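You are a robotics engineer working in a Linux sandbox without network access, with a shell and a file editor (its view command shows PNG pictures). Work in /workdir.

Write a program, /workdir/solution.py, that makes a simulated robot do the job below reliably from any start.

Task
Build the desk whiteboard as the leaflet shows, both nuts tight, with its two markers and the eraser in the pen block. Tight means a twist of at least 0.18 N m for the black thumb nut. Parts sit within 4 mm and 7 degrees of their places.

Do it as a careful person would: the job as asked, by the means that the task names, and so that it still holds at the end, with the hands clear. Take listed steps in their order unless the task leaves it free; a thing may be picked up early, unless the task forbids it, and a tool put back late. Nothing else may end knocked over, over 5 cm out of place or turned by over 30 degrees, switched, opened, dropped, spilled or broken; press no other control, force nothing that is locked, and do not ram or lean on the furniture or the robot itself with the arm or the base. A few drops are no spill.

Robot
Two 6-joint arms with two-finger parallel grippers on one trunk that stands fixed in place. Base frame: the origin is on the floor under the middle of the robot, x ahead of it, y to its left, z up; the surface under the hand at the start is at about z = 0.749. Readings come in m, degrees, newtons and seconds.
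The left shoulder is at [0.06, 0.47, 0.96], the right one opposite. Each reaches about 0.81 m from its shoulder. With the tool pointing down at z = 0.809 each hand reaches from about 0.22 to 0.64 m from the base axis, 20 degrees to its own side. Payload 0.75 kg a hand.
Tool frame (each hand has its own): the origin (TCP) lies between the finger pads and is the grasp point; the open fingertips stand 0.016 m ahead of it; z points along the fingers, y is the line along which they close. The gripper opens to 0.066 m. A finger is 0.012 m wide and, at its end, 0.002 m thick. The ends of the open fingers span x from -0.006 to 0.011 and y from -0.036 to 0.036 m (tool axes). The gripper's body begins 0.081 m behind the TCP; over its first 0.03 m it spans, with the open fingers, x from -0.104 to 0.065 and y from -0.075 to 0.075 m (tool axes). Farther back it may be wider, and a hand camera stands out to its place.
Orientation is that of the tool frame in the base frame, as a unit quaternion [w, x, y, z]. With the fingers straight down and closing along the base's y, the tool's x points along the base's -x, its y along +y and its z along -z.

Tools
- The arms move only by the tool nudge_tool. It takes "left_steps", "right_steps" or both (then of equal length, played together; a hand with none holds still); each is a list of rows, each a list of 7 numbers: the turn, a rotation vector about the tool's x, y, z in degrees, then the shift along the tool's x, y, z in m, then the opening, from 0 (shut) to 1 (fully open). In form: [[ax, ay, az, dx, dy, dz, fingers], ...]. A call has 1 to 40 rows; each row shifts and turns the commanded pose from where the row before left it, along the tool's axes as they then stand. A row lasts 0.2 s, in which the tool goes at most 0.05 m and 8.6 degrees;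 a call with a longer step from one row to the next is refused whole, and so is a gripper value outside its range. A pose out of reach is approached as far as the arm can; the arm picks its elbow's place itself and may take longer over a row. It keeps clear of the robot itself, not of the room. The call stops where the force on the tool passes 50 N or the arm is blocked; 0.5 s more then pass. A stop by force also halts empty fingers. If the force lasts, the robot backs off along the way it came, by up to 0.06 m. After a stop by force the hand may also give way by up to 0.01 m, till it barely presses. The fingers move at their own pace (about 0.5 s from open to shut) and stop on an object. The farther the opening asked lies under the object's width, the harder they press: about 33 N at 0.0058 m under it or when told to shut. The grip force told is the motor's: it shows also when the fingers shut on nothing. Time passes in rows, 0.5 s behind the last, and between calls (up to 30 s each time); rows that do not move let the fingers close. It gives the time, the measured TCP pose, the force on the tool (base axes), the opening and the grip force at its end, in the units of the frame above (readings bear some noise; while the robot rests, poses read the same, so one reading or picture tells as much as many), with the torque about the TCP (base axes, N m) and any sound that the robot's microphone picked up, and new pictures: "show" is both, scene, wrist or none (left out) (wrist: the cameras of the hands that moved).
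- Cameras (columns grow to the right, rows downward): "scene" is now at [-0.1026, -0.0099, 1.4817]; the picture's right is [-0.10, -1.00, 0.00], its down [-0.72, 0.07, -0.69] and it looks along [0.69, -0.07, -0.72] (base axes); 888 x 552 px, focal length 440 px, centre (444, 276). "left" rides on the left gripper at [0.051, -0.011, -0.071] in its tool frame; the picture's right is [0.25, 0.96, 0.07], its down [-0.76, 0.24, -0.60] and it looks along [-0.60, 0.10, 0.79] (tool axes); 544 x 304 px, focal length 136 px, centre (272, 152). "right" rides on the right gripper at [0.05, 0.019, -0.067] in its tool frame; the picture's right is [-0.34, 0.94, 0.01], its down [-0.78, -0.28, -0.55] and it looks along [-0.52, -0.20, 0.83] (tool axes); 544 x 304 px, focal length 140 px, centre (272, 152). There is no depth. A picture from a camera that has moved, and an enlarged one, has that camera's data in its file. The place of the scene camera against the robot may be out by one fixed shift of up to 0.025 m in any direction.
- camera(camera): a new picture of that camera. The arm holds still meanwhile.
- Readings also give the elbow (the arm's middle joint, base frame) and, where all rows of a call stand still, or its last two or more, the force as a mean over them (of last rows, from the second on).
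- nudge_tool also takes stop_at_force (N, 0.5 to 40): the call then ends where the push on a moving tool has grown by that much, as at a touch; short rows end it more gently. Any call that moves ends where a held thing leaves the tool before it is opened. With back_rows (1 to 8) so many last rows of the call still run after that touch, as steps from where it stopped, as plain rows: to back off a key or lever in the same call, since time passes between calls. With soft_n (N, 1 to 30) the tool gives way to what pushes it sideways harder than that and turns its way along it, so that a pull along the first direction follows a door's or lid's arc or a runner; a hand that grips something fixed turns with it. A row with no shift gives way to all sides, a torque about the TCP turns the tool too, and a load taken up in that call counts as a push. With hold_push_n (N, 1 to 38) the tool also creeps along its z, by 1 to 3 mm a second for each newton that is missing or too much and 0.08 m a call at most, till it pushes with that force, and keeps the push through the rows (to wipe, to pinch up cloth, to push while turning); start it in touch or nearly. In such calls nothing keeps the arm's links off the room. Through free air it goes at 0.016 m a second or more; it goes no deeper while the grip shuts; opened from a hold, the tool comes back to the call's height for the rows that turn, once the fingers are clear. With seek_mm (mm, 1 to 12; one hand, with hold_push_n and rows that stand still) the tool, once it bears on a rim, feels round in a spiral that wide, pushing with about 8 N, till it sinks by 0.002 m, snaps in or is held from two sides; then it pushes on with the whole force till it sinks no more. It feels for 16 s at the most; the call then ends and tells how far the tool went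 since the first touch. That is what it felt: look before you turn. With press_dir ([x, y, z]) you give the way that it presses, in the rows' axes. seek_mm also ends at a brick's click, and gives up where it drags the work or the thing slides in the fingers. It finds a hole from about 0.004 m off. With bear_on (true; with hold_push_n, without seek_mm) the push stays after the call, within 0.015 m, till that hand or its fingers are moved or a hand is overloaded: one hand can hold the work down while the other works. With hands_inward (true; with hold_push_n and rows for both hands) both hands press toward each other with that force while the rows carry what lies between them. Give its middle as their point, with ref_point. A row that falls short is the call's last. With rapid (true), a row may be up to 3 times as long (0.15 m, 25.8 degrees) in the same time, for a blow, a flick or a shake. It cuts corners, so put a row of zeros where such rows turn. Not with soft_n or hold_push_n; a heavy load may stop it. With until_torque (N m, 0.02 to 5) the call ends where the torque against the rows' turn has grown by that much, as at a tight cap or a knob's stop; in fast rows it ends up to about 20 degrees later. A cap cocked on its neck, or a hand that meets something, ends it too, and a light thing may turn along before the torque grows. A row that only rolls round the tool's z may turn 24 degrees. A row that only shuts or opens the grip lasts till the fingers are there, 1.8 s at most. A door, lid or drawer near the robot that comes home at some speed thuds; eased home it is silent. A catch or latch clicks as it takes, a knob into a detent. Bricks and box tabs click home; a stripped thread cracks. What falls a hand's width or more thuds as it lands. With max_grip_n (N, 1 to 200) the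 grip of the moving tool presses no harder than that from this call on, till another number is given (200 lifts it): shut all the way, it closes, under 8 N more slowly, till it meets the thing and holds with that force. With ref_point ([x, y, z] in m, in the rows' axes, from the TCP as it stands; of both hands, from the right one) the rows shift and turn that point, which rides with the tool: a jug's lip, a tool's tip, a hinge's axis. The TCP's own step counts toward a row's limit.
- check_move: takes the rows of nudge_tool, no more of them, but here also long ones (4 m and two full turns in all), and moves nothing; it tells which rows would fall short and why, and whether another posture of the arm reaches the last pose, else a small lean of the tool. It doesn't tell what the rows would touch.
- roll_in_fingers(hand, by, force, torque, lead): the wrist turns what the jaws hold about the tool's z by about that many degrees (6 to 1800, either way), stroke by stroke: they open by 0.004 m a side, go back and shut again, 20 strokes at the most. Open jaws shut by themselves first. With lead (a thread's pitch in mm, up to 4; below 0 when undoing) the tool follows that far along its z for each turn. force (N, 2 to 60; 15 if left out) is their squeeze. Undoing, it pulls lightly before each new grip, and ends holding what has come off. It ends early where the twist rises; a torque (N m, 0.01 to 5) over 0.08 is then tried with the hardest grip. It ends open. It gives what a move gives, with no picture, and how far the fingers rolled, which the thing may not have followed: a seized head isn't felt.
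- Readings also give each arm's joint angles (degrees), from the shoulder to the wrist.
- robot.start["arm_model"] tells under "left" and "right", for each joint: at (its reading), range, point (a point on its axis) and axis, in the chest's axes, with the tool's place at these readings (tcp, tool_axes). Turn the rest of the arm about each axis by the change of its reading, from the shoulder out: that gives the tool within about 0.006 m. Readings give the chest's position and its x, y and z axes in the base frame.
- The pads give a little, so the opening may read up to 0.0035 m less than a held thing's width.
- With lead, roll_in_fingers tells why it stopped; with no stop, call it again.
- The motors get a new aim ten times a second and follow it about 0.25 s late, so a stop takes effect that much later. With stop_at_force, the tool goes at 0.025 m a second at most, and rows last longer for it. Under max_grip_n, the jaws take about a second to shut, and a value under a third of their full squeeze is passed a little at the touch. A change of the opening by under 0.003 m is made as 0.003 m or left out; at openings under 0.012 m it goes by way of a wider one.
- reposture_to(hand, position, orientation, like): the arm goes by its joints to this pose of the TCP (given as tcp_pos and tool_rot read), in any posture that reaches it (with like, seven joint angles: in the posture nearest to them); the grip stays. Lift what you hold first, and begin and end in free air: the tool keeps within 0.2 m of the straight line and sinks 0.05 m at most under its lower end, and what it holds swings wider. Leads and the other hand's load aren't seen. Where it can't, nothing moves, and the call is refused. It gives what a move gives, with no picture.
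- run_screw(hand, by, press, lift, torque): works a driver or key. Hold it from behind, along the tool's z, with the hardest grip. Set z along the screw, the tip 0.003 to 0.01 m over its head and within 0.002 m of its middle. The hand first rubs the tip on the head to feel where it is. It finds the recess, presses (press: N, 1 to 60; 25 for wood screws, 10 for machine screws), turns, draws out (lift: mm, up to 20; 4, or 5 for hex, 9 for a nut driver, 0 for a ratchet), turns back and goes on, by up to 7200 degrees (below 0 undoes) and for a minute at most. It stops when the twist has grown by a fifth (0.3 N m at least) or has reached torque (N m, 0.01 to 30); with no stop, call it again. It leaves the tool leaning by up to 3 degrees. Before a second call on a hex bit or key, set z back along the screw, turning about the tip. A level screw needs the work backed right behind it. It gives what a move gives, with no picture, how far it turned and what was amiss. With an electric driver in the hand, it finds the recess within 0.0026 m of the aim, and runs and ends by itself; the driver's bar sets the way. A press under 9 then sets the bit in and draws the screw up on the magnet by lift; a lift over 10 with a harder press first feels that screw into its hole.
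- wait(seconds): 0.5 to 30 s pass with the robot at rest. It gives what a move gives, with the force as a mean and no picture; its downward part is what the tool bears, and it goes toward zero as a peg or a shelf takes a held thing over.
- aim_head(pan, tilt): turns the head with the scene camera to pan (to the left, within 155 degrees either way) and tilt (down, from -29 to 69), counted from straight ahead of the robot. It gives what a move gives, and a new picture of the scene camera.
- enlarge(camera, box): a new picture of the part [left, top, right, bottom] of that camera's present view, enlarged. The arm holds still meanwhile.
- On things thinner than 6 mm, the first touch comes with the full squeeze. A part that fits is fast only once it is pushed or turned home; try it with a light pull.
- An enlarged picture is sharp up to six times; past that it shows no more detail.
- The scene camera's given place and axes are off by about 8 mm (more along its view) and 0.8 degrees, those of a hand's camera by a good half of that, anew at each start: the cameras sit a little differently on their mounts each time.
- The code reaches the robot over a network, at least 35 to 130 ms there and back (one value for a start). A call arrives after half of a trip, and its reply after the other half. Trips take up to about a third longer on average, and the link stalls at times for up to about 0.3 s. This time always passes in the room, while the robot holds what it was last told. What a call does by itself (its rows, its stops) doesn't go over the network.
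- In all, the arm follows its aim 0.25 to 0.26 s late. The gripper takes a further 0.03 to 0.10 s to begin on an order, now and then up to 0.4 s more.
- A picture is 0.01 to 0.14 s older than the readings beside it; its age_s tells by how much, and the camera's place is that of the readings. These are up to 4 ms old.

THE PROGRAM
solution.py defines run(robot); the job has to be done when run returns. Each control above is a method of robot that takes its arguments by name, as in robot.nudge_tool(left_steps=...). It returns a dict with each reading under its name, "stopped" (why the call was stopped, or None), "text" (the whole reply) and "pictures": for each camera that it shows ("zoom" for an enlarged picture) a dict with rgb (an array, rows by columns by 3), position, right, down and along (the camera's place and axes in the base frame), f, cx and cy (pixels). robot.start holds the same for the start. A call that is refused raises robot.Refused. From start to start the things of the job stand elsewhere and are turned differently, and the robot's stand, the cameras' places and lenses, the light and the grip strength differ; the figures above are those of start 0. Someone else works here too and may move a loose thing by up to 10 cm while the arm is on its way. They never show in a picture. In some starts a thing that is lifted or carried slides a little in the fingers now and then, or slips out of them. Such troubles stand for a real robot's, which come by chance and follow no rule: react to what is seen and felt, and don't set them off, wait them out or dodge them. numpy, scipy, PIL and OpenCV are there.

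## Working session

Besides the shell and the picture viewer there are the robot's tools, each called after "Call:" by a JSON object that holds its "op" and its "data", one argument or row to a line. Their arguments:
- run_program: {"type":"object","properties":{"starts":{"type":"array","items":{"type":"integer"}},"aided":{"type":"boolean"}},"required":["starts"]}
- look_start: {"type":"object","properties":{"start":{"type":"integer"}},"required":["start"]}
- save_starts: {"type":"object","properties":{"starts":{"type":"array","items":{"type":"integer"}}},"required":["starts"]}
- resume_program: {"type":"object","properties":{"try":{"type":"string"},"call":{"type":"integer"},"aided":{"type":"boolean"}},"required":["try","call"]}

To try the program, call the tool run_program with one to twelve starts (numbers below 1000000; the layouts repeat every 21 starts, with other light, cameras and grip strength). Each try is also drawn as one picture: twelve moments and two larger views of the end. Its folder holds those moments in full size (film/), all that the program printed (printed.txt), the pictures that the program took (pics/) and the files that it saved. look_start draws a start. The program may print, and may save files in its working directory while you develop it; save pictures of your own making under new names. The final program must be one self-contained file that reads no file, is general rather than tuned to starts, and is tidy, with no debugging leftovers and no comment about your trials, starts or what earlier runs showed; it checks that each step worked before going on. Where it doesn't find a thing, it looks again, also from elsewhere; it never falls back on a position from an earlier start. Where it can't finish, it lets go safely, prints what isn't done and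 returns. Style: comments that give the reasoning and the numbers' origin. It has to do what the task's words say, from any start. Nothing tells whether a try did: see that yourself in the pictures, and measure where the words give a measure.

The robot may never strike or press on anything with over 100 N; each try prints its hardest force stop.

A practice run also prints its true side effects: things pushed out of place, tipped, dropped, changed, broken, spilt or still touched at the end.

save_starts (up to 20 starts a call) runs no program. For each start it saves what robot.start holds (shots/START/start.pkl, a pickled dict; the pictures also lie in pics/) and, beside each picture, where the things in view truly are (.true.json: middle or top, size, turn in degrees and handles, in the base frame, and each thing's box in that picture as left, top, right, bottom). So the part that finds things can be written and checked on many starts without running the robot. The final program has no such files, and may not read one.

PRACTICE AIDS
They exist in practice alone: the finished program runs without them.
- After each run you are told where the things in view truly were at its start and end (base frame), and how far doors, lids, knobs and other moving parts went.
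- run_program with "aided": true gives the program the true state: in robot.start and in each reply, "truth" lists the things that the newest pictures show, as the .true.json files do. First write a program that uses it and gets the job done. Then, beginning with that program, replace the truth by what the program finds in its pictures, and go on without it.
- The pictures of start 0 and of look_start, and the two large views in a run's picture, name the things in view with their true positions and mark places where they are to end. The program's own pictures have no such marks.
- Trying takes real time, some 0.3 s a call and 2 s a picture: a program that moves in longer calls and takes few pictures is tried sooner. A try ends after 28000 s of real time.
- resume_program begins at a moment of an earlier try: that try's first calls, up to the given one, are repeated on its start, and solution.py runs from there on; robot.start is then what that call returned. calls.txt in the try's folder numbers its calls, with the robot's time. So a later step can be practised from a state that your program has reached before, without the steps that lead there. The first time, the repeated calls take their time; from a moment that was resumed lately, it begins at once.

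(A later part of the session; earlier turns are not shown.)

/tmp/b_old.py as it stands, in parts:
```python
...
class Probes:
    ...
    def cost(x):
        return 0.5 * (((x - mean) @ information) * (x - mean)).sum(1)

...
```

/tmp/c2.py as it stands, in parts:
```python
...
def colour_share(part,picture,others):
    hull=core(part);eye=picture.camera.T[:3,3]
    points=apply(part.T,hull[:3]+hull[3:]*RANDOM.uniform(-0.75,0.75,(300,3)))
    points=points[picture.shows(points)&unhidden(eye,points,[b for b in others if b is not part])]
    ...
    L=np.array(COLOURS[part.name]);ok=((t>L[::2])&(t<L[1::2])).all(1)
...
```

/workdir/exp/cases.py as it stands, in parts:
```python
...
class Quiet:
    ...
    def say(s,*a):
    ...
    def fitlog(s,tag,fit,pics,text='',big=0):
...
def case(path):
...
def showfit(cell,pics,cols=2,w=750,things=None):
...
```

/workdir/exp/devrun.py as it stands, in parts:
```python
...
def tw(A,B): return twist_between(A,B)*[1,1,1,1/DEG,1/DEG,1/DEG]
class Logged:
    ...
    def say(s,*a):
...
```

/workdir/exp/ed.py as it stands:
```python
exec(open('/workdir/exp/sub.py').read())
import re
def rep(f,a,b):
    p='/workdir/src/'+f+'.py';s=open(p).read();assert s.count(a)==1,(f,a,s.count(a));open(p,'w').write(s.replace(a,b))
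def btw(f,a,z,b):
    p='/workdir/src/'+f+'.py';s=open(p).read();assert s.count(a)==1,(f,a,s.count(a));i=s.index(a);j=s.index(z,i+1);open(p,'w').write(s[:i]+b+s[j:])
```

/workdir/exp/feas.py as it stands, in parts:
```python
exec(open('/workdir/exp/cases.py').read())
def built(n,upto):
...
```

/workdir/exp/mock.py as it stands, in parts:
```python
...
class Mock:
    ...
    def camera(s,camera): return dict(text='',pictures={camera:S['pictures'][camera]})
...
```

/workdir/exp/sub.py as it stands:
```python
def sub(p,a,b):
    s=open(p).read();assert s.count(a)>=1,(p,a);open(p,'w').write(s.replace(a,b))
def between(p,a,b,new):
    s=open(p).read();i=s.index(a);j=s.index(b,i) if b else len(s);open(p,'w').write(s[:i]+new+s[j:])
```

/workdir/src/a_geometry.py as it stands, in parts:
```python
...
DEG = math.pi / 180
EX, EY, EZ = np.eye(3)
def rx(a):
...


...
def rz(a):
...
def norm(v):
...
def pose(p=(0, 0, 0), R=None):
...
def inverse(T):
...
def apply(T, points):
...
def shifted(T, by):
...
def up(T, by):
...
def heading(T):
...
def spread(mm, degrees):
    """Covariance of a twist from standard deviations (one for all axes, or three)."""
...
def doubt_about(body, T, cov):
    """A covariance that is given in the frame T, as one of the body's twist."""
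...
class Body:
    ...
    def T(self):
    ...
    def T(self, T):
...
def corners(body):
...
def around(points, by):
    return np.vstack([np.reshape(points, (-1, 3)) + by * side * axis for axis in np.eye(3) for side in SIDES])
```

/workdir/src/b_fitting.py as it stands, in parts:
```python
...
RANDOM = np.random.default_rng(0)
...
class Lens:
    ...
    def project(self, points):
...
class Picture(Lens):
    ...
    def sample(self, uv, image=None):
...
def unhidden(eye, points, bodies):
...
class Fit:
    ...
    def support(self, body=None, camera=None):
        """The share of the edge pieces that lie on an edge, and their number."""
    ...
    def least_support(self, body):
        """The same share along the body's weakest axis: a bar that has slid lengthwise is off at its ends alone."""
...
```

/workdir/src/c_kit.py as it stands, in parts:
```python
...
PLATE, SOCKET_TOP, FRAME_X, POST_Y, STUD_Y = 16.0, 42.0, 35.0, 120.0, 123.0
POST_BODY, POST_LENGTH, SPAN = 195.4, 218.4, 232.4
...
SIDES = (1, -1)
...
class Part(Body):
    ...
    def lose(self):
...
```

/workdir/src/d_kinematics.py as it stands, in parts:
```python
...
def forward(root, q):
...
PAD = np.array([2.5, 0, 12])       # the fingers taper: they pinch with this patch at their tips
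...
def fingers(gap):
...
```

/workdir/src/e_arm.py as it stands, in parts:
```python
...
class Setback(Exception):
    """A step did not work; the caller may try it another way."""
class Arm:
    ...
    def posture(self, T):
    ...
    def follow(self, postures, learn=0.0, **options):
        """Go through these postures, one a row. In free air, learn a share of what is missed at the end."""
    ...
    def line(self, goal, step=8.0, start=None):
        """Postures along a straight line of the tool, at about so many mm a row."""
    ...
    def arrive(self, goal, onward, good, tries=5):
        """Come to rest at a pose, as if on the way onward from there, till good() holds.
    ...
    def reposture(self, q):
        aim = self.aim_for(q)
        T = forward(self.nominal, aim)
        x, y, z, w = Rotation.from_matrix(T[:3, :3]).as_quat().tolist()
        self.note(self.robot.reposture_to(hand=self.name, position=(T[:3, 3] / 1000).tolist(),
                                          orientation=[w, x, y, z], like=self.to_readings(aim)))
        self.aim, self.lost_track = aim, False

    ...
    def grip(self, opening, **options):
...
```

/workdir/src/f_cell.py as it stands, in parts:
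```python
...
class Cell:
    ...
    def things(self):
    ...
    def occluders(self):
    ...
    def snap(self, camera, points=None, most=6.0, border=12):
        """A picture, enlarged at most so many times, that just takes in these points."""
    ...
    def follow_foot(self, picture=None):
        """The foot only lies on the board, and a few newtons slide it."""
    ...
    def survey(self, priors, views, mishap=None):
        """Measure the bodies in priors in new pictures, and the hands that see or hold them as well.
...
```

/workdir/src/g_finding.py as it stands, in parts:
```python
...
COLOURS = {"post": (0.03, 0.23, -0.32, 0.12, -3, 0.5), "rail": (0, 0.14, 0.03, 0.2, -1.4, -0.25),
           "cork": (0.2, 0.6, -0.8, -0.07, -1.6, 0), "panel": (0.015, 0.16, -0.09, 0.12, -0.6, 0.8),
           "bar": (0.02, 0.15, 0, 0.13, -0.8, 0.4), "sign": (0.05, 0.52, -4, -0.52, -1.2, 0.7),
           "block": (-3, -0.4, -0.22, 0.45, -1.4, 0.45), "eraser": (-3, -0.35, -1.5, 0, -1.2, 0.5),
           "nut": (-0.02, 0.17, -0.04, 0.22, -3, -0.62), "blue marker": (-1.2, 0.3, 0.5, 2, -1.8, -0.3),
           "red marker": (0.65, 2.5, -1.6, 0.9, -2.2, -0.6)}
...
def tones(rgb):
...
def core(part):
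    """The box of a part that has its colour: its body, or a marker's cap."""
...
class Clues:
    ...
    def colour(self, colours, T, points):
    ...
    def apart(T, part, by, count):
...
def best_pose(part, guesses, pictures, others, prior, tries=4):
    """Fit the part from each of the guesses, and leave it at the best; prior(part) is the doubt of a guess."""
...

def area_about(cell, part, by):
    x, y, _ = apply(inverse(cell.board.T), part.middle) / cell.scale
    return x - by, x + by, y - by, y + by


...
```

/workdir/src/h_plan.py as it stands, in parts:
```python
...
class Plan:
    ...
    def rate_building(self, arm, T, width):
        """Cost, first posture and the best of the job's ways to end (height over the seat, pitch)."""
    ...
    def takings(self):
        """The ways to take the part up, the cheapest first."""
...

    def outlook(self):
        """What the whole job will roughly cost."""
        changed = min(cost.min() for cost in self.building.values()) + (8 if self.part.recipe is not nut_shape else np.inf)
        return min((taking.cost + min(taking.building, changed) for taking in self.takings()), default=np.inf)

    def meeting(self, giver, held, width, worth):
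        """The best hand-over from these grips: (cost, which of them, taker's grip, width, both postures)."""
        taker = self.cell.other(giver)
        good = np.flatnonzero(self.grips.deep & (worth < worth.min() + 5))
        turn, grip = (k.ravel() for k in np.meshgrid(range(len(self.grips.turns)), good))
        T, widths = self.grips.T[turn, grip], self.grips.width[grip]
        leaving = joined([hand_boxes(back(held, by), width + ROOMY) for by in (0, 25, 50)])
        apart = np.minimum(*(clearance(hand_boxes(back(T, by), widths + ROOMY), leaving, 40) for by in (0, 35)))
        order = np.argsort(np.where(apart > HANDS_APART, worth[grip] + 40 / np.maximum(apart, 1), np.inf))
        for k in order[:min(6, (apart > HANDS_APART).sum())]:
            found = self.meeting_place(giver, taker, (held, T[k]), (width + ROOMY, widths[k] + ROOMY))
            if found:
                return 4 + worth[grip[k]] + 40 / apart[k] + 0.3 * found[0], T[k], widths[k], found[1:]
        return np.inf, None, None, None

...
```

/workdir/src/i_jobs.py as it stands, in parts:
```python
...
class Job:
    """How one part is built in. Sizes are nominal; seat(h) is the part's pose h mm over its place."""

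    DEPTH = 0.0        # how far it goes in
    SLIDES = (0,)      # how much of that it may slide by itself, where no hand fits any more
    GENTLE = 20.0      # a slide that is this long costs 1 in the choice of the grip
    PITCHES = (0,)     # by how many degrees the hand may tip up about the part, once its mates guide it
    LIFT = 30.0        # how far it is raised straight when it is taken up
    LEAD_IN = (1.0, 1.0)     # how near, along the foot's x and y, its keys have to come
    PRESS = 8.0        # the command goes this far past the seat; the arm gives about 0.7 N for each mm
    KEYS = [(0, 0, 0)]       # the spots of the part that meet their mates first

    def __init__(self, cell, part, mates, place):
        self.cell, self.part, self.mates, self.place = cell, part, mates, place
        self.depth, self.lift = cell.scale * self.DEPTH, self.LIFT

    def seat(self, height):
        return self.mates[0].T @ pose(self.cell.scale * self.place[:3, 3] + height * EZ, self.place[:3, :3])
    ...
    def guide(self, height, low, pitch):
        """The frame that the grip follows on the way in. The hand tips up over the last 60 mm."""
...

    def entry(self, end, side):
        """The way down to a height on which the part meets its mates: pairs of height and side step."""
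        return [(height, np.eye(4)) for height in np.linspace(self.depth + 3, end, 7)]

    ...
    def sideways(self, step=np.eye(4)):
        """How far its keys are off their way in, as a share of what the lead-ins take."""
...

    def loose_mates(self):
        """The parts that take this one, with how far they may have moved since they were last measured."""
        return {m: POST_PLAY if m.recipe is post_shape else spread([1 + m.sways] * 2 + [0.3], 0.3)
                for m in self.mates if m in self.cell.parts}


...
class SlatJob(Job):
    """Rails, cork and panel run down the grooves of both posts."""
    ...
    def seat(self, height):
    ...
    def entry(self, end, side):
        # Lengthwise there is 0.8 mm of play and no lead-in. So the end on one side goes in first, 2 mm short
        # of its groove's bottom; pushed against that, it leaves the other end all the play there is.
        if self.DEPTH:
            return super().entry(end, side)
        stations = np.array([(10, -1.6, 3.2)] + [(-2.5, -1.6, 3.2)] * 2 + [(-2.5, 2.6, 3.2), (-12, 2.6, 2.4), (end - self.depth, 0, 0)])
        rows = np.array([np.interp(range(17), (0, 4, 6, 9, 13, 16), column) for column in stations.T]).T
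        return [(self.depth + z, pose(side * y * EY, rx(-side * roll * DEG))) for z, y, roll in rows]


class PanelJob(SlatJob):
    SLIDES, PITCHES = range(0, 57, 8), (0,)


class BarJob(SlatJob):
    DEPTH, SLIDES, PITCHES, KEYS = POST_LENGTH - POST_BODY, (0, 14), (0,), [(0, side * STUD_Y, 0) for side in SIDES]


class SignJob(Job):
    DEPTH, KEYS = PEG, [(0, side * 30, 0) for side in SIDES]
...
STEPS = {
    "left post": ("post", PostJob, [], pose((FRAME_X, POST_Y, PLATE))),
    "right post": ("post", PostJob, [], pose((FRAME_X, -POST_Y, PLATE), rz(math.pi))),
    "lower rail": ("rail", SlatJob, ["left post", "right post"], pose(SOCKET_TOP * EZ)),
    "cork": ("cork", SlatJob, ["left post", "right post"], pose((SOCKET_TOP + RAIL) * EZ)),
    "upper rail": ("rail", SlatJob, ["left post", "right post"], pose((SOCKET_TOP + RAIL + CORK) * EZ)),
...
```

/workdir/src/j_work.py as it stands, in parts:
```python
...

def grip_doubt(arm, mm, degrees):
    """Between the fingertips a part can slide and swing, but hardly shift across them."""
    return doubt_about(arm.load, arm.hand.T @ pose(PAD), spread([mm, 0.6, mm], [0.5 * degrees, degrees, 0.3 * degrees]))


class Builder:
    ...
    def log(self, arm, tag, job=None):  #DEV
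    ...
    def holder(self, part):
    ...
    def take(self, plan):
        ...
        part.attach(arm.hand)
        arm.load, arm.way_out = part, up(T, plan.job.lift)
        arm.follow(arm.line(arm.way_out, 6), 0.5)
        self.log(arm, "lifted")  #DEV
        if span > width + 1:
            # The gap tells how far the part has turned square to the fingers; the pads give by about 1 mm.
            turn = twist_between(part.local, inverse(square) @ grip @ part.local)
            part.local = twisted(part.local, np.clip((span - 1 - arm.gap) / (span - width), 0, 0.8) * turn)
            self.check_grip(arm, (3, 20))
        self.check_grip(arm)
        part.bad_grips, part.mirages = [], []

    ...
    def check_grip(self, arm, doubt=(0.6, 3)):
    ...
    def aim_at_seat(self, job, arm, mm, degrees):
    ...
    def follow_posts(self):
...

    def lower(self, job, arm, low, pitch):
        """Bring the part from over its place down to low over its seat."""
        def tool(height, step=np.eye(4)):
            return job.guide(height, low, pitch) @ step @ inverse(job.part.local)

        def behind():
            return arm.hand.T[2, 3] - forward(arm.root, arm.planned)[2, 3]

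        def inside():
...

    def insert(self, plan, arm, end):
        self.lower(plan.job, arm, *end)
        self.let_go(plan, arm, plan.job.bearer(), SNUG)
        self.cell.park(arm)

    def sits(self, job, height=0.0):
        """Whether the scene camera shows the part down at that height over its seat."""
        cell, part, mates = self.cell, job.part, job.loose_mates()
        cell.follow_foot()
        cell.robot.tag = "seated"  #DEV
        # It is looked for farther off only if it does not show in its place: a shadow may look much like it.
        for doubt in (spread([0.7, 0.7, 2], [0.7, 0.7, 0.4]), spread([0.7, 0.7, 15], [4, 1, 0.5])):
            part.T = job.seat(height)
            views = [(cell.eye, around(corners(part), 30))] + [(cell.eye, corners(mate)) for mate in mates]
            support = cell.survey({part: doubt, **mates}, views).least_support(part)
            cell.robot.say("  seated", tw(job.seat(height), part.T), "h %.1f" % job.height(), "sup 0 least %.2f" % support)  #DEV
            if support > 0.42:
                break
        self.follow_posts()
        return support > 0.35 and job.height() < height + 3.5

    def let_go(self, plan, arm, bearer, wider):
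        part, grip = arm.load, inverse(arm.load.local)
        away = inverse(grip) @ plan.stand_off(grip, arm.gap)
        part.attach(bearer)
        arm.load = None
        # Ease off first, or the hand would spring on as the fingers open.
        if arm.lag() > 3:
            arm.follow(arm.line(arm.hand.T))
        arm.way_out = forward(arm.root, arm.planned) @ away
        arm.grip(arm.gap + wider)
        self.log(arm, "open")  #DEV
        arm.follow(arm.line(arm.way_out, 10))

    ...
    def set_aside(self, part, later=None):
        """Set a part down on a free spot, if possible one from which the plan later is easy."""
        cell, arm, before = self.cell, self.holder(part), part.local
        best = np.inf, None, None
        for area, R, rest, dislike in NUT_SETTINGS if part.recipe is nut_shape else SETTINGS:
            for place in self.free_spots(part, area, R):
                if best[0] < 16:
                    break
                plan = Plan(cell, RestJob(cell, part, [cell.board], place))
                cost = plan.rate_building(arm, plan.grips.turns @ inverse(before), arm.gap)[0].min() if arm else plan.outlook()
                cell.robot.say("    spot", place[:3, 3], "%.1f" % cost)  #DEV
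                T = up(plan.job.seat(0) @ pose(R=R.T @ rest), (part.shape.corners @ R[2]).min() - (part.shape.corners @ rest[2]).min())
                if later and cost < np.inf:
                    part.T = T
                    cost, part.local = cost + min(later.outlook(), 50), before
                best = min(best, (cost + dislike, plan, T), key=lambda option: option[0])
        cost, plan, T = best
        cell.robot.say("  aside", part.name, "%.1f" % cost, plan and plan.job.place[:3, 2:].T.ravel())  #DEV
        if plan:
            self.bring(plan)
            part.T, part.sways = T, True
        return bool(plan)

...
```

```bash
cd /workdir && cat > /tmp/e.py <<'E'
exec(open('/workdir/exp/ed.py').read())
rep('e_arm','''        x, y, z, w = Rotation.from_matrix(T[:3, :3]).as_quat().tolist()
''','''        x, y, z, w = Rotation.from_matrix(T[:3, :3]).as_quat().tolist()
        self.lost_track = True      # in case the move is refused
''')
rep('i_jobs','''    PRESS = 8.0  ''','''    WIGGLE = (1, 1, 0)       # how it may be shaken along the foot's axes when it hangs
    PRESS = 8.0  ''')
rep('i_jobs','''    def loose_mates(self):
        """The parts that take''','''    def wedged(self):
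        return False

    def loose_mates(self):
        """The parts that take''')
rep('i_jobs','''for side in SIDES]

    def __init__(self, cell, part, mates, place):
        super()''','''for side in SIDES]
    WIGGLE = (1, 0.2, 0)       # lengthwise an end would jump its groove, which is 6 deep

    def __init__(self, cell, part, mates, place):
        super()''')
rep('i_jobs','''    def entry(self, end, side):
        # Lengthwise''','''    def wedged(self):
        """An end that runs down beside its groove prises the posts apart, by 4.4 mm at the least."""
        left, right = (apply(post.T, self.cell.scale * POST_BODY * EZ) for post in self.mates)
        self.cell.robot.say("    spread %.1f" % (norm(left - right) - 2 * self.cell.scale * POST_Y))  #DEV
        return norm(left - right) > 2 * self.cell.scale * POST_Y + 4

    def entry(self, end, side):
        # Lengthwise''')
rep('i_jobs','(-2.5, 2.6, 3.2), (-12, 2.6, 2.4)','(-2.5, 2.2, 3.2), (-12, 2.2, 2.4)')
rep('i_jobs','''[(0, side * STUD_Y, 0) for side in SIDES]

''','''[(0, side * STUD_Y, 0) for side in SIDES]
    WIGGLE, entry, wedged = Job.WIGGLE, Job.entry, Job.wedged

''')
rep('i_jobs','''        if self.DEPTH:
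            return super().entry(end, side)
''','')
rep('j_work','''def grip_doubt(arm, mm, degrees):
    """Between the fingertips a part can slide and swing, but hardly shift across them."""
    return doubt_about(arm.load, arm.hand.T @ pose(PAD), spread([mm, 0.6, mm], [0.5 * degrees, degrees, 0.3 * degrees]))
''','''def grip_doubt(arm, mm, degrees, tilt=1.4):
    """Between the fingertips a part can slide and swing, but hardly shift across them or tilt."""
    tilt = min(tilt, 0.5 * degrees)
    return doubt_about(arm.load, arm.hand.T @ pose(PAD), spread([mm, 0.6, mm], [tilt, degrees, 0.7 * tilt]))
''')
rep('j_work','self.check_grip(arm, (3, 20))','self.check_grip(arm, (3, 20, 10))')
btw('j_work','    def lower(self','    def insert(','''    def enter(self, job, arm, tool, height, side):
        """Bring the part from over its place into its mates, down to that height; tells whether it went in."""
        way = job.entry(height, side)
        over = tool(way[0][0] + 7, way[0][1])
        arm.follow(arm.line(up(over, 8)) + arm.line(over, 5, up(over, 8)), 0.4)
        self.log(arm, "near", job)  #DEV
        self.cell.robot.tag = "near"  #DEV
        self.aim_at_seat(job, arm, 0.6, 0.6)
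        arm.arrive(tool(*way[0]), -7 * EZ, lambda: job.sideways(way[0][1]) < 1)
        self.log(arm, "entry", job)  #DEV
        arm.follow([arm.posture(tool(*row)) for row in way[1:]])
        self.log(arm, "to %.0f" % height, job)  #DEV
        for radius in (0, 2, 3, 4.5):
            if radius:
                self.wiggle(job, arm, tool(height), radius)
            # That the hand has come down proves nothing yet: the part may have given way in the fingers.
            if job.height() < height + 4.5:
                self.cell.robot.tag = "inside"  #DEV
                self.aim_at_seat(job, arm, 1.0, 1.5)
                self.log(arm, "inside?", job)  #DEV
                if job.height() < height + 3.5:
                    return job.sideways() < 4 and not job.wedged()
        return False

    def slide(self, job, arm, tool, height, low, pitch):
        """Go on down from that height to low; tells whether the part got there."""
        def behind():
            return arm.hand.T[2, 3] - forward(arm.root, arm.planned)[2, 3]

        while height > low:
            heights = np.linspace(height, max(low, height - 20), 6)
            height = heights[-1]
            weak = {"max_grip_n": 4} if pitch and height < low + 60 else {}
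            arm.follow([arm.posture(tool(h)) for h in heights[1:]], **weak)
            self.log(arm, "to %.0f" % height, job)  #DEV
            jammed = behind() > 3.5
            for radius in (2, 3, 4):
                if behind() > 3.5:
                    self.wiggle(job, arm, tool(height + max(0, behind() - 6)), radius)
                    arm.follow(arm.line(tool(height), 4))
            if jammed and isinstance(job, SlatJob):
                self.cell.robot.tag = "jam"  #DEV
                self.cell.survey(job.loose_mates(), [(self.cell.eye, corners(post)) for post in job.mates])
            if behind() > 5 and height > low + 12 or jammed and job.wedged():
                return False
        return True

    def lower(self, job, arm, low, pitch):
        """Bring the part from over its place down to low over its seat."""
        def tool(height, step=np.eye(4)):
            return job.guide(height, low, pitch) @ step @ inverse(job.part.local)

        height = max(low, job.depth - 10)
        for side in (1, -1, 1):
            if self.enter(job, arm, tool, height, side) and self.slide(job, arm, tool, height, low, pitch):
                break
            arm.follow([arm.posture(tool(h)) for h in np.arange(min(job.height(), job.depth), job.depth + 16, 5)])
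            arm.grip(0, max_grip_n=200)
            self.cell.follow_foot()
            self.aim_at_seat(job, arm, 1.5, 2.5)
        else:
            raise Setback(f"the {job.part.name} does not go in")
        if low == 0 and not pitch:
            # Pressing from a leaning hand also pushes the foot along, so it is done only as far as needed.
            arm.follow(arm.line(tool(-2.5), 4))
            if job.height() > 1.3:
                arm.follow(arm.line(tool(-job.PRESS), 4))
            self.log(arm, "pressed", job)  #DEV

    def wiggle(self, job, arm, T, radius):
        """Circle about a pose. A part that hangs on an edge of its lead-in then passes over its hole."""
        swell = np.minimum(1, 3 * np.sin(np.linspace(0, math.pi, 18)[1:]))
        axes = radius * self.cell.foot.T[:3, :3] * job.WIGGLE
        arm.follow([arm.posture(shifted(T, s * axes @ rz(0.8 * k) @ EX)) for k, s in enumerate(swell)])
        self.log(arm, "wiggle", job)  #DEV

''')
btw('j_work','    def sits(self','    def let_go(','''    def sits(self, job, height=0.0):
        """Whether the scene camera shows the part at that height over its seat. If not, it hangs higher or is lost."""
        cell, part, mates = self.cell, job.part, job.loose_mates()
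        cell.follow_foot()
        cell.robot.tag = "seated"  #DEV
        part.T = job.seat(height)
        views = [(cell.eye, around(corners(part), 30))] + [(cell.eye, corners(mate)) for mate in mates]
        shows = evident(cell, part, cell.survey({part: spread([0.7, 0.7, 2], [0.7, 0.7, 0.4]), **mates}, views))
        cell.robot.say("  seated", tw(job.seat(height), part.T), "h %.1f" % job.height(), "sup 0 least %.2f" % shows)  #DEV
        if not shows or abs(job.height() - height) > 3.5:
            way = [job.seat(h) for h in np.arange(height, job.depth + 8, 4)]
            picture = cell.snap(cell.eye, around(np.vstack([apply(T, part.shape.corners) for T in way]), 20))
            shares = [colour_share(cell, part, T, picture) for T in way]
            way = [T for T, share in zip(way, shares) if share >= 0.8 * max(shares)]
            _, fit = best_pose(part, way, [picture], cell.occluders(), lambda _: spread([0.7, 0.7, 1.5], [2, 0.7, 0.4]))
            shows = evident(cell, part, fit)
            cell.robot.fitlog("hanging", fit, [picture]); cell.robot.say("  seated", tw(job.seat(height), part.T), "h %.1f" % job.height(), "sup 0 least %.2f" % shows)  #DEV
        self.follow_posts()
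        if not shows:
            part.lose()
        return shows and abs(job.height() - height) < 3.5 and not job.wedged()

''')
rep('g_finding','''def area_about(''','''def colour_share(cell, part, T, picture):
    """How much of the part, if it had this pose, would show in its colour."""
    hull, limits = core(part), np.array(COLOURS[part.name])
    points = apply(T, hull[:3] + hull[3:] * RANDOM.uniform(-0.75, 0.75, (300, 3)))
    seen = picture.shows(points) & unhidden(picture.camera.T[:3, 3], points, [b for b in cell.things() if b is not part])
    found = tones(picture.sample(picture.project(points)[0])) - picture.camera.cast
    return (((found > limits[::2] - 0.02) & (found < limits[1::2] + 0.02)).all(1) & seen).sum() / max(seen.sum(), 1)


def evident(cell, part, fit):
    """Whether a fit has found the part itself: print, grain and shadows have edges as well, but not its colour."""
    cell.robot.say("    evident %.2f %.2f colour %.2f" % (fit.support(part)[0], fit.least_support(part), colour_share(cell, part, part.T, fit.probes[0].picture) if fit.probes else -1))  #DEV
    return (fit.support(part)[0] > 0.5 and fit.least_support(part) > 0.42
            and (part.recipe is post_shape or colour_share(cell, part, part.T, fit.probes[0].picture) > 0.5))


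def area_about(''')
rep('j_work','''                cost = plan.rate_building(arm, plan.grips.turns @ inverse(before), arm.gap)[0].min() if arm else plan.outlook()
''','''                cost = plan.outlook(arm)
''')
btw('h_plan','    def outlook(self','    def meeting(','''    def outlook(self, holder=None):
        """What the whole job will roughly cost, or the rest of it from the grip of that arm."""
        changed = min(cost.min() for cost in self.building.values()) + (8 if self.part.recipe is not nut_shape else np.inf)
        if holder:
            return min(changed, self.rate_building(holder, self.grips.turns @ inverse(self.part.local), holder.gap)[0].min())
        return min((taking.cost + min(taking.building, changed) for taking in self.takings()), default=np.inf)

''')
E
python3 /tmp/e.py; cat all.sh ms.sh det.sh; grep -n "def \|^[A-Za-z_.]*=" exp/mock.py | cut -c1-150
```

```text
export OMP_NUM_THREADS=1
echo ${@:-0 1 2 3 4 5 6 7 8 9 10 11 12 34 14 15 16 17 18 19} | tr ' ' '\n' | xargs -P2 -n1 python3 /workdir/exp/mock.py
for i in ${@:-0 1 2 3 4 5 6 7 8 9 10 11 12 34 14 15 16 17 18 19}; do echo -n "$i: $(grep -c ===== /tmp/mock$i/out.txt) ho$(grep -c 'hand over' /tmp/mock$i/out.txt) as$(grep -c 'aside' /tmp/mock$i/out.txt) sw$(grep swing /tmp/mock$i/out.txt | awk '{printf " %s/%s",$7,$9}') $(tail -1 /tmp/mock$i/out.txt | cut -d' ' -f4) | "; grep 'SETBACK\|CRASH' /tmp/mock$i/out.txt | cut -c1-200 | head -1; done
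export OMP_NUM_THREADS=1; (python3 exp/det1.py $(seq 42 51) > /tmp/a.txt 2>&1 & python3 exp/det1.py $(seq 52 61) > /tmp/b.txt 2>&1; wait); cat /tmp/a.txt /tmp/b.txt
3:n=int(sys.argv[1]);os.makedirs('/tmp/mock%d'%n,exist_ok=True);os.chdir('/tmp/mock%d'%n)
5:MOCK=True
6:S=pickle.load(open('/workdir/shots/%d/start.pkl'%n,'rb'))
14:    def __init__(s):
16:    def rep(s,**k):
22:    def to(s,h,q): s.q[h]=q;g=burden(q);m=q+SAG*g;B=STICK+RUB*abs(g);s.r[h]=np.clip(s.r[h],m-B,m+B)
23:    def nudge_tool(s,**k):
30:    def reposture_to(s,hand,position,orientation,like): s.to(hand,s.A[hand].from_readings(like));s.t+=1.5;return s.rep()
31:    def aim_head(s,**k): return s.rep(pictures=S['pictures'])
32:    def wait(s,seconds): s.t+=seconds;return s.rep()
33:    def camera(s,camera): return dict(text='',pictures={camera:S['pictures'][camera]})
34:    def enlarge(s,camera,box):
36:WIDTH={}
37:def _search(self,reach): self.offsets=np.zeros((len(self.uv),5));self.trust=np.full((len(self.uv),5),.75)
38:Probes.search=_search
39:Logged.fitlog=lambda s,tag,fit,pics,text='':s.say('  fit',tag,fit and fit.support(),text)
40:Logged.checkpoint=lambda *a:None
```

```bash
cd /workdir && cat > /tmp/e.py <<'E'
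exec(open('/workdir/exp/ed.py').read())
rep('i_jobs','''    SLIDES = (0,)  ''','''    THREAD = 0.0       # and how much farther it is screwed down
    SLIDES = (0,)  ''')
rep('i_jobs','# how much of that it may slide','# how far it may slide')
rep('j_work','''        cell, part, mates = self.cell, job.part, job.loose_mates()
        cell.follow_foot()
''','''        def down():
            return -job.THREAD - 3.5 < job.height() < height + 3.5      # the task allows 4 mm

        cell, part, mates = self.cell, job.part, job.loose_mates()
        cell.follow_foot()
''')
rep('j_work','if not shows or abs(job.height() - height) > 3.5:','if not (shows and down()):')
rep('j_work','np.arange(height, job.depth + 8, 4)','np.arange(-job.THREAD, job.depth + 8, 4)')
rep('j_work','return shows and abs(job.height() - height) < 3.5 and not','return shows and down() and not')
rep('j_work','shows the part at that height over its seat. If not, it hangs higher or is lost.','shows the part down to that height. If not, it hangs higher or is lost.')
E
python3 /tmp/e.py; sed -i 's/^Probes.search=_search/Probes.search=_search;colour_share=lambda *a:1/' exp/mock.py
cat > exp/seat.py <<'E'
exec(open('/workdir/exp/cases.py').read())
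for f in sorted(glob.glob('/workdir/runs/%s/case/*seated.pkl'%sys.argv[1])):
    cell,(priors,_),pics=case(f);part=list(priors)[0];n=int(os.path.basename(f)[:4])
    if priors[part][2,2]>5: continue
    name=[l.split('===== ')[1].strip() for l in open(f.split('/case')[0]+'/out.txt') if '=====' in l and int(l[1:].split()[0])<n][-1]
    kind,Kind,mates,place=STEPS[name];job=Kind(cell,part,list(priors)[1:] or [cell.foot],place)
    cell.snap=lambda *a:pics[0];cell.follow_foot=lambda:0;L=[];cell.robot.say=lambda *a:L.append(' '.join(x.strip() for x in a if isinstance(x,str) and 'sup' not in x))
    print(f.split('start')[1][:3],name,Builder(cell).sits(job),' '.join(L).replace('evident ','').replace('seated ','').replace('colour ','c'))
E
export OMP_NUM_THREADS=1; (python3 exp/seat.py '029*' > /tmp/a.txt &  python3 exp/seat.py '02[56]*' > /tmp/b.txt; wait); cat /tmp/a.txt; grep -v 'post True' /tmp/b.txt
```

```text
109 left post True 0.83 0.78 c0.38 h -0.0
109 right post True 0.84 0.75 c0.98 h 0.1
109 lower rail True 0.95 0.68 c1.00 h 0.6 spread -0.9
109 cork True 0.88 0.50 c1.00 h 0.3 spread -0.3
109 upper rail True 0.95 0.71 c1.00 h 0.6 spread -0.2
109 panel True 0.94 0.82 c1.00 h 0.7 spread -0.2
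109 bar True 0.94 0.86 c0.73 h 0.4
109 sign True 0.96 0.87 c0.71 h -0.9
109 left nut True 0.69 0.64 c0.97 h 1.7
109 left nut True 0.65 0.64 c0.98 h -4.1
109 right nut True 0.68 0.63 c0.98 h 1.1
109 right nut True 0.66 0.65 c0.98 h -3.8
109 block True 0.84 0.82 c1.00 h 0.5
109 eraser True 0.84 0.78 c1.00 h 0.6
109 blue marker True 0.85 0.82 c1.00 h -0.8
109 red marker True 0.90 0.83 c1.00 h -0.6
110 left post True 0.83 0.78 c1.00 h -0.5
110 right post True 0.82 0.75 c0.97 h -0.1
110 lower rail True 0.97 0.79 c1.00 h 1.2 spread -0.0
110 cork False 0.46 0.46 c0.59 h -3.4 0.91 0.62 c1.00 h 30.3
110 upper rail False 0.39 0.26 c0.00 h 4.2 0.37 0.27 c0.06 h 77.1
110 panel False 0.50 0.38 c0.96 h 5.1 0.88 0.72 c1.00 h 25.5
110 panel False 0.30 0.27 c1.00 h 3.2 0.59 0.24 c0.93 h 99.0
73/ lower rail True 0.89 0.67 c1.00 h 3.5 spread -1.0
85/ lower rail True 0.89 0.62 c1.00 h 2.0 spread 0.4
85/ lower rail True 0.85 0.63 c1.00 h 1.0 spread 0.1
88/ lower rail True 0.96 0.78 c1.00 h 0.7 spread -0.5
88/ cork True 0.89 0.50 c1.00 h 0.1 spread -0.3
88/ upper rail True 0.95 0.64 c1.00 h 0.9 spread -0.2
88/ panel False 0.89 0.39 c1.00 h 0.3 0.90 0.44 c1.00 h 1.4 spread 4.4
88/ bar True 0.95 0.92 c0.83 h -0.4
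88/ sign True 0.97 0.88 c0.71 h -1.6
88/ left nut True 0.68 0.64 c0.98 h 1.2
88/ left nut True 0.66 0.65 c0.99 h -4.6
88/ left nut True 0.66 0.64 c0.98 h -4.6
88/ left nut True 0.66 0.64 c1.00 h -4.4
88/ left nut True 0.65 0.62 c0.99 h -4.3
89/ lower rail True 0.93 0.67 c1.00 h 0.9 spread 0.1
89/ cork True 0.84 0.50 c1.00 h 0.1 spread -0.1
89/ upper rail True 0.95 0.71 c1.00 h 0.4 spread -0.5
89/ panel False 0.26 0.24 c0.58 h 5.4 0.46 0.30 c0.96 h 105.5
```

```bash
cd /workdir && ls runs/026_start88/case/*seated* | tr '\n' ' ' | sed 's/runs.026_start88.case.//g'; cat > /tmp/c6.py <<'E'
exec(open('/workdir/exp/cases.py').read())
f=sorted(glob.glob('/workdir/runs/026_start88/case/*seated.pkl'))[5]
for k in range(3):
    cell,(priors,_),pics=case(f);part=list(priors)[0];job=PanelJob(cell,part,list(priors)[1:],STEPS['panel'][3])
    top=lambda:[apply(inverse(cell.foot.T)@p.T,cell.scale*POST_BODY*EZ)[:2]-cell.scale*np.array([FRAME_X,s*POST_Y]) for p,s in zip(job.mates,SIDES)]
    a=top();fit=cell.survey(priors,None);print(a,top(),fit.least_support(part),tw(job.seat(0),part.T),[fit.support(m)[0] for m in job.mates])
showfit(cell,pics[:1],1,1400)
E
OMP_NUM_THREADS=1 python3 /tmp/c6.py
```

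```text
0158_seated.pkl 0216_seated.pkl 0286_seated.pkl 0431_seated.pkl 0488_seated.pkl 0583_seated.pkl 0659_seated.pkl 0717_seated.pkl 0774_seated.pkl 0824_seated.pkl 0851_seated.pkl 0878_seated.pkl 0905_seated.pkl [array([-0.96, -0.28]), array([0.54, 0.04])] [array([-0.75, -0.36]), array([ 1.03, -4.7 ])] 0.3880064929609504 [ 0.22  0.75  0.24  0.03 -0.16  0.  ] [0.8292751917842062, 0.7558454415484348]
[array([-0.96, -0.28]), array([0.54, 0.04])] [array([-0.75, -0.36]), array([ 1.03, -4.7 ])] 0.3878611888099277 [ 0.22  0.75  0.24  0.03 -0.16  0.  ] [0.8292275968072587, 0.755848421007135]
[array([-0.96, -0.28]), array([0.54, 0.04])] [array([-0.75, -0.36]), array([ 1.03, -4.7 ])] 0.38800649294865086 [ 0.22  0.75  0.24  0.03 -0.16  0.  ] [0.8292620397982683, 0.7558454415477506]
```

View /workdir/v/p.png

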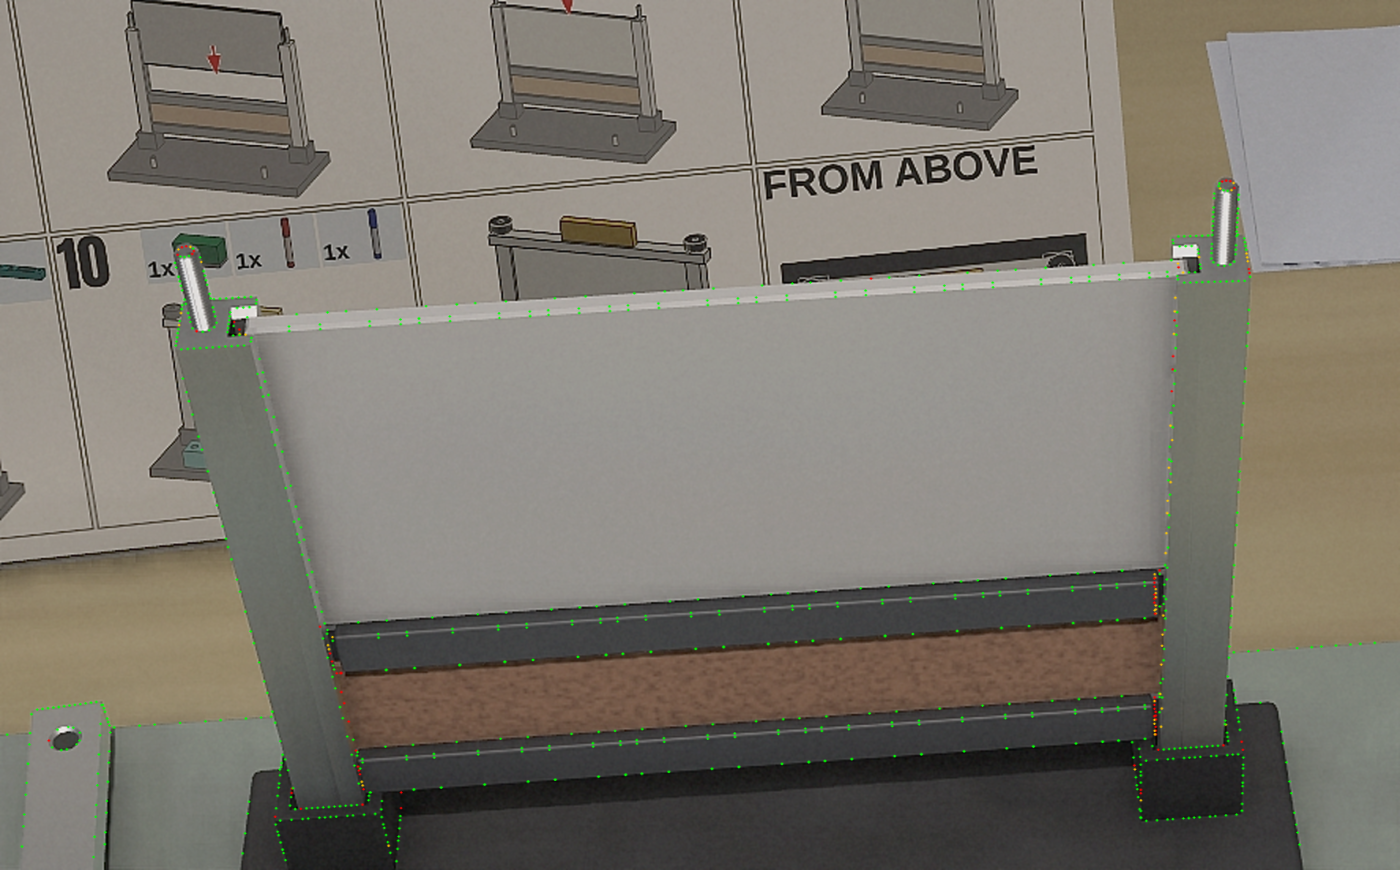

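```bash
cd /workdir && cat > /tmp/e.py <<'E'
exec(open('/workdir/exp/ed.py').read())
btw('i_jobs','''    def wedged(self):
        """An end''','class PanelJob','''    def splay(self):
        """How much farther apart the posts are at their tops than at their feet."""
        left, right = (apply(post.T, self.cell.scale * POST_BODY * EZ) for post in self.mates)
        return norm(left - right) - 2 * self.cell.scale * POST_Y

    def entry(self, end, side):
        # The end on one side goes in first. It then takes its post along as far as the other end needs.
        first, second = self.STEPS_ASIDE + np.array(SIDES) * self.splay() / 2
        stations = np.array([(10, first, 3.2), (-2.5, first, 3.2), (-2.5, first, 3.2), (-2.5, second, 3.2),
                             (end - self.depth, second, 2), (end - self.depth, 0, 0)])
        rows = np.array([np.interp(range(17), (0, 4, 6, 9, 13, 16), column) for column in stations.T]).T
        return [(self.depth + z, pose(side * y * EY, rx(-side * roll * DEG))) for z, y, roll in rows]


''')
rep('i_jobs','''    def wedged(self):
        return False

''','')
rep('i_jobs','''which is 6 deep
''','''which is 6 deep
    STEPS_ASIDE = (-1.6, 2.2)  # lengthwise there is 0.8 mm of play and no lead-in, so each end aims at mid-groove
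''')
rep('i_jobs','''    WIGGLE, entry, wedged = Job.WIGGLE, Job.entry, Job.wedged
''','''    WIGGLE, STEPS_ASIDE = Job.WIGGLE, (0, 0)

    def entry(self, end, side):
        # Each hole has 1.5 mm of play, so both ends go on at once if the studs are the right way apart.
        return super().entry(end, side) if abs(self.splay()) > 2 else Job.entry(self, end, side)
''')
rep('j_work','job.sideways() < 4 and not job.wedged()','job.sideways() < 4')
btw('j_work','            jammed = behind() > 3.5','    def lower(','''            for radius in (2, 3, 4):
                if behind() > 3.5:
                    self.wiggle(job, arm, tool(height + max(0, behind() - 6)), radius)
                    arm.follow(arm.line(tool(height), 4))
            if behind() > 5 and height > low + 12:
                return False
        return not self.wedged(job)

    def wedged(self, job):
        """Whether a slat's end has run down beside its groove. That prises the posts' tops over 10 mm apart."""
        if type(job) not in (SlatJob, PanelJob):
            return False
        self.cell.robot.tag = "splay"  #DEV
        self.cell.survey(job.loose_mates(), [(self.cell.eye, around(np.vstack([corners(post) for post in job.mates]), 15))],
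                         {post: spread(0.3, [2.5, 0.8, 1]) for post in job.mates})
        self.cell.robot.say("    splay %.1f" % job.splay())  #DEV
        return job.splay() > 8.5

''')
rep('j_work','return shows and down() and not job.wedged()','return shows and down() and not self.wedged(job)')
rep('g_finding','''    return (fit.support(part)[0] > 0.5 and fit.least_support(part) > 0.42
''','''    return (fit.support(part)[0] > (0.52 if fit.least_support(part) > 0.45 else 0.72)
''')
E
python3 /tmp/e.py; export OMP_NUM_THREADS=1; python3 exp/seat.py '026_start88' | grep 'panel\|rail\|cork' | cut -c1-150 & cat > /tmp/c7.py <<'E'
exec(open('/workdir/exp/cases.py').read())
for n in ('0467','0565'):
    cell,(priors,_),pics=case('029_start110/case/%s*'%n);part=list(priors)[0];job=SlatJob(cell,part,list(priors)[1:],STEPS['cork'][3])
    for p in job.mates: p.T=pose(p.T[:3,3],rz(heading(p.T)))
    cell.still_pictures=lambda v:pics[:1];print(Builder(cell).wedged(job),job.splay())
E
python3 /tmp/c7.py; wait; sh det.sh | cut -c1-200
```

```text
True 13.099129553043724
True 15.798730089657028
88/ lower rail True 0.96 0.78 c1.00 h 0.7 usual 0.89 373 rare 0.89 373 merit 205.9 205.8 splay -0.6
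88/ cork True 0.89 0.50 c1.00 h 0.1 usual 0.86 409 rare 0.86 409 merit 234.9 235.4 splay -0.3
88/ upper rail True 0.95 0.64 c1.00 h 0.9 usual 0.82 418 rare 0.82 418 merit 250.2 250.2 splay -0.2
88/ panel True 0.89 0.39 c1.00 h 0.3 usual 0.83 328 rare 0.83 328 merit 210.6 210.0 splay 4.3
42 14+1s g2.5/2.8 [ 0.2  2.2 -0.3] rail d2 tilt90/0 yaw-0 m 11.9 s 0.55 | NO nut d544 tilt0/0 yaw-0 m 0.4 s 0.45
43 15+0s g3.4/3.6 [-0.1 -1.5 -0.6] rail d4 tilt5/0 yaw0 m 7.6 s 0.53
44 11+0s g3.6/3.9 [2.4 4.1 1.1] sign d9 tilt12/23 yaw-2 m 13.3 s 0.64
45 10+0s g2.2/2.6 [ 0.7 -1.2  0.2] 
46 13+0s g2.6/2.9 [1.1 2.1 0.7] 
47 10+0s g1.6/2.0 [0.3 3.1 0.8] 
48 10+0s g1.9/2.3 [-0.4 -0.7 -0.6] 
49 13+3s g1.8/2.2 [-0.3 -4.7 -0.1] NO post d36 tilt0/0 yaw-94 m 13.5 s 0.40
50 11+0s g2.2/2.6 [0.5 0.7 0.2] 
51 12+0s g2.6/2.9 [-0.  -2.5  0.3] NO sign d707 tilt0/0 yaw76 m 0.0 s 0.00
52 10+0s g2.3/2.6 [1.1 4.7 1.5] 
53 14+0s g2.6/2.9 [1.  6.5 0.3] nut d10 tilt18/17 yaw0 m 5.7 s 0.64
54 11+0s g1.9/2.3 [-1.2  1.3 -0.9] 
55 13+1s g1.8/2.2 [-1.4 -4.  -0.9] post d6 tilt2/0 yaw90 m 24.9 s 0.60 | NO nut d520 tilt0/0 yaw0 m 0.5 s 0.48
56 12+1s g1.9/2.3 [-0.5 -2.4  0.1] nut d9 tilt16/16 yaw0 m 4.3 s 0.61 | NO nut d465 tilt0/16 yaw-0 m 1.3 s 0.51
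57 13+0s g2.3/2.7 [-2.9 -1.6 -2.7] 
58 10+0s g1.8/2.2 [1.5 1.9 1.2] nut d563 tilt45/0 yaw0 m 3.1 s 0.56
59 11+1s g3.1/3.5 [ 0.5 -0.6  0.4] sign d9 tilt18/0 yaw-1 m 10.4 s 0.66 | nut d14 tilt46/46 yaw-0 m 2.9 s 0.52 | NO nut d465 tilt0/46 yaw0 m 1.1 s 0.52
60 15+1s g2.4/2.7 [2.  2.2 1.1] nut d13 tilt0/0 yaw-0 m 6.0 s 0.63 | NO nut d508 tilt0/0 yaw0 m 0.7 s 0.48
61 10+0s g1.8/2.2 [ 0.6 -4.  -0.1] nut d10 tilt17/17 yaw0 m 5.3 s 0.64
```

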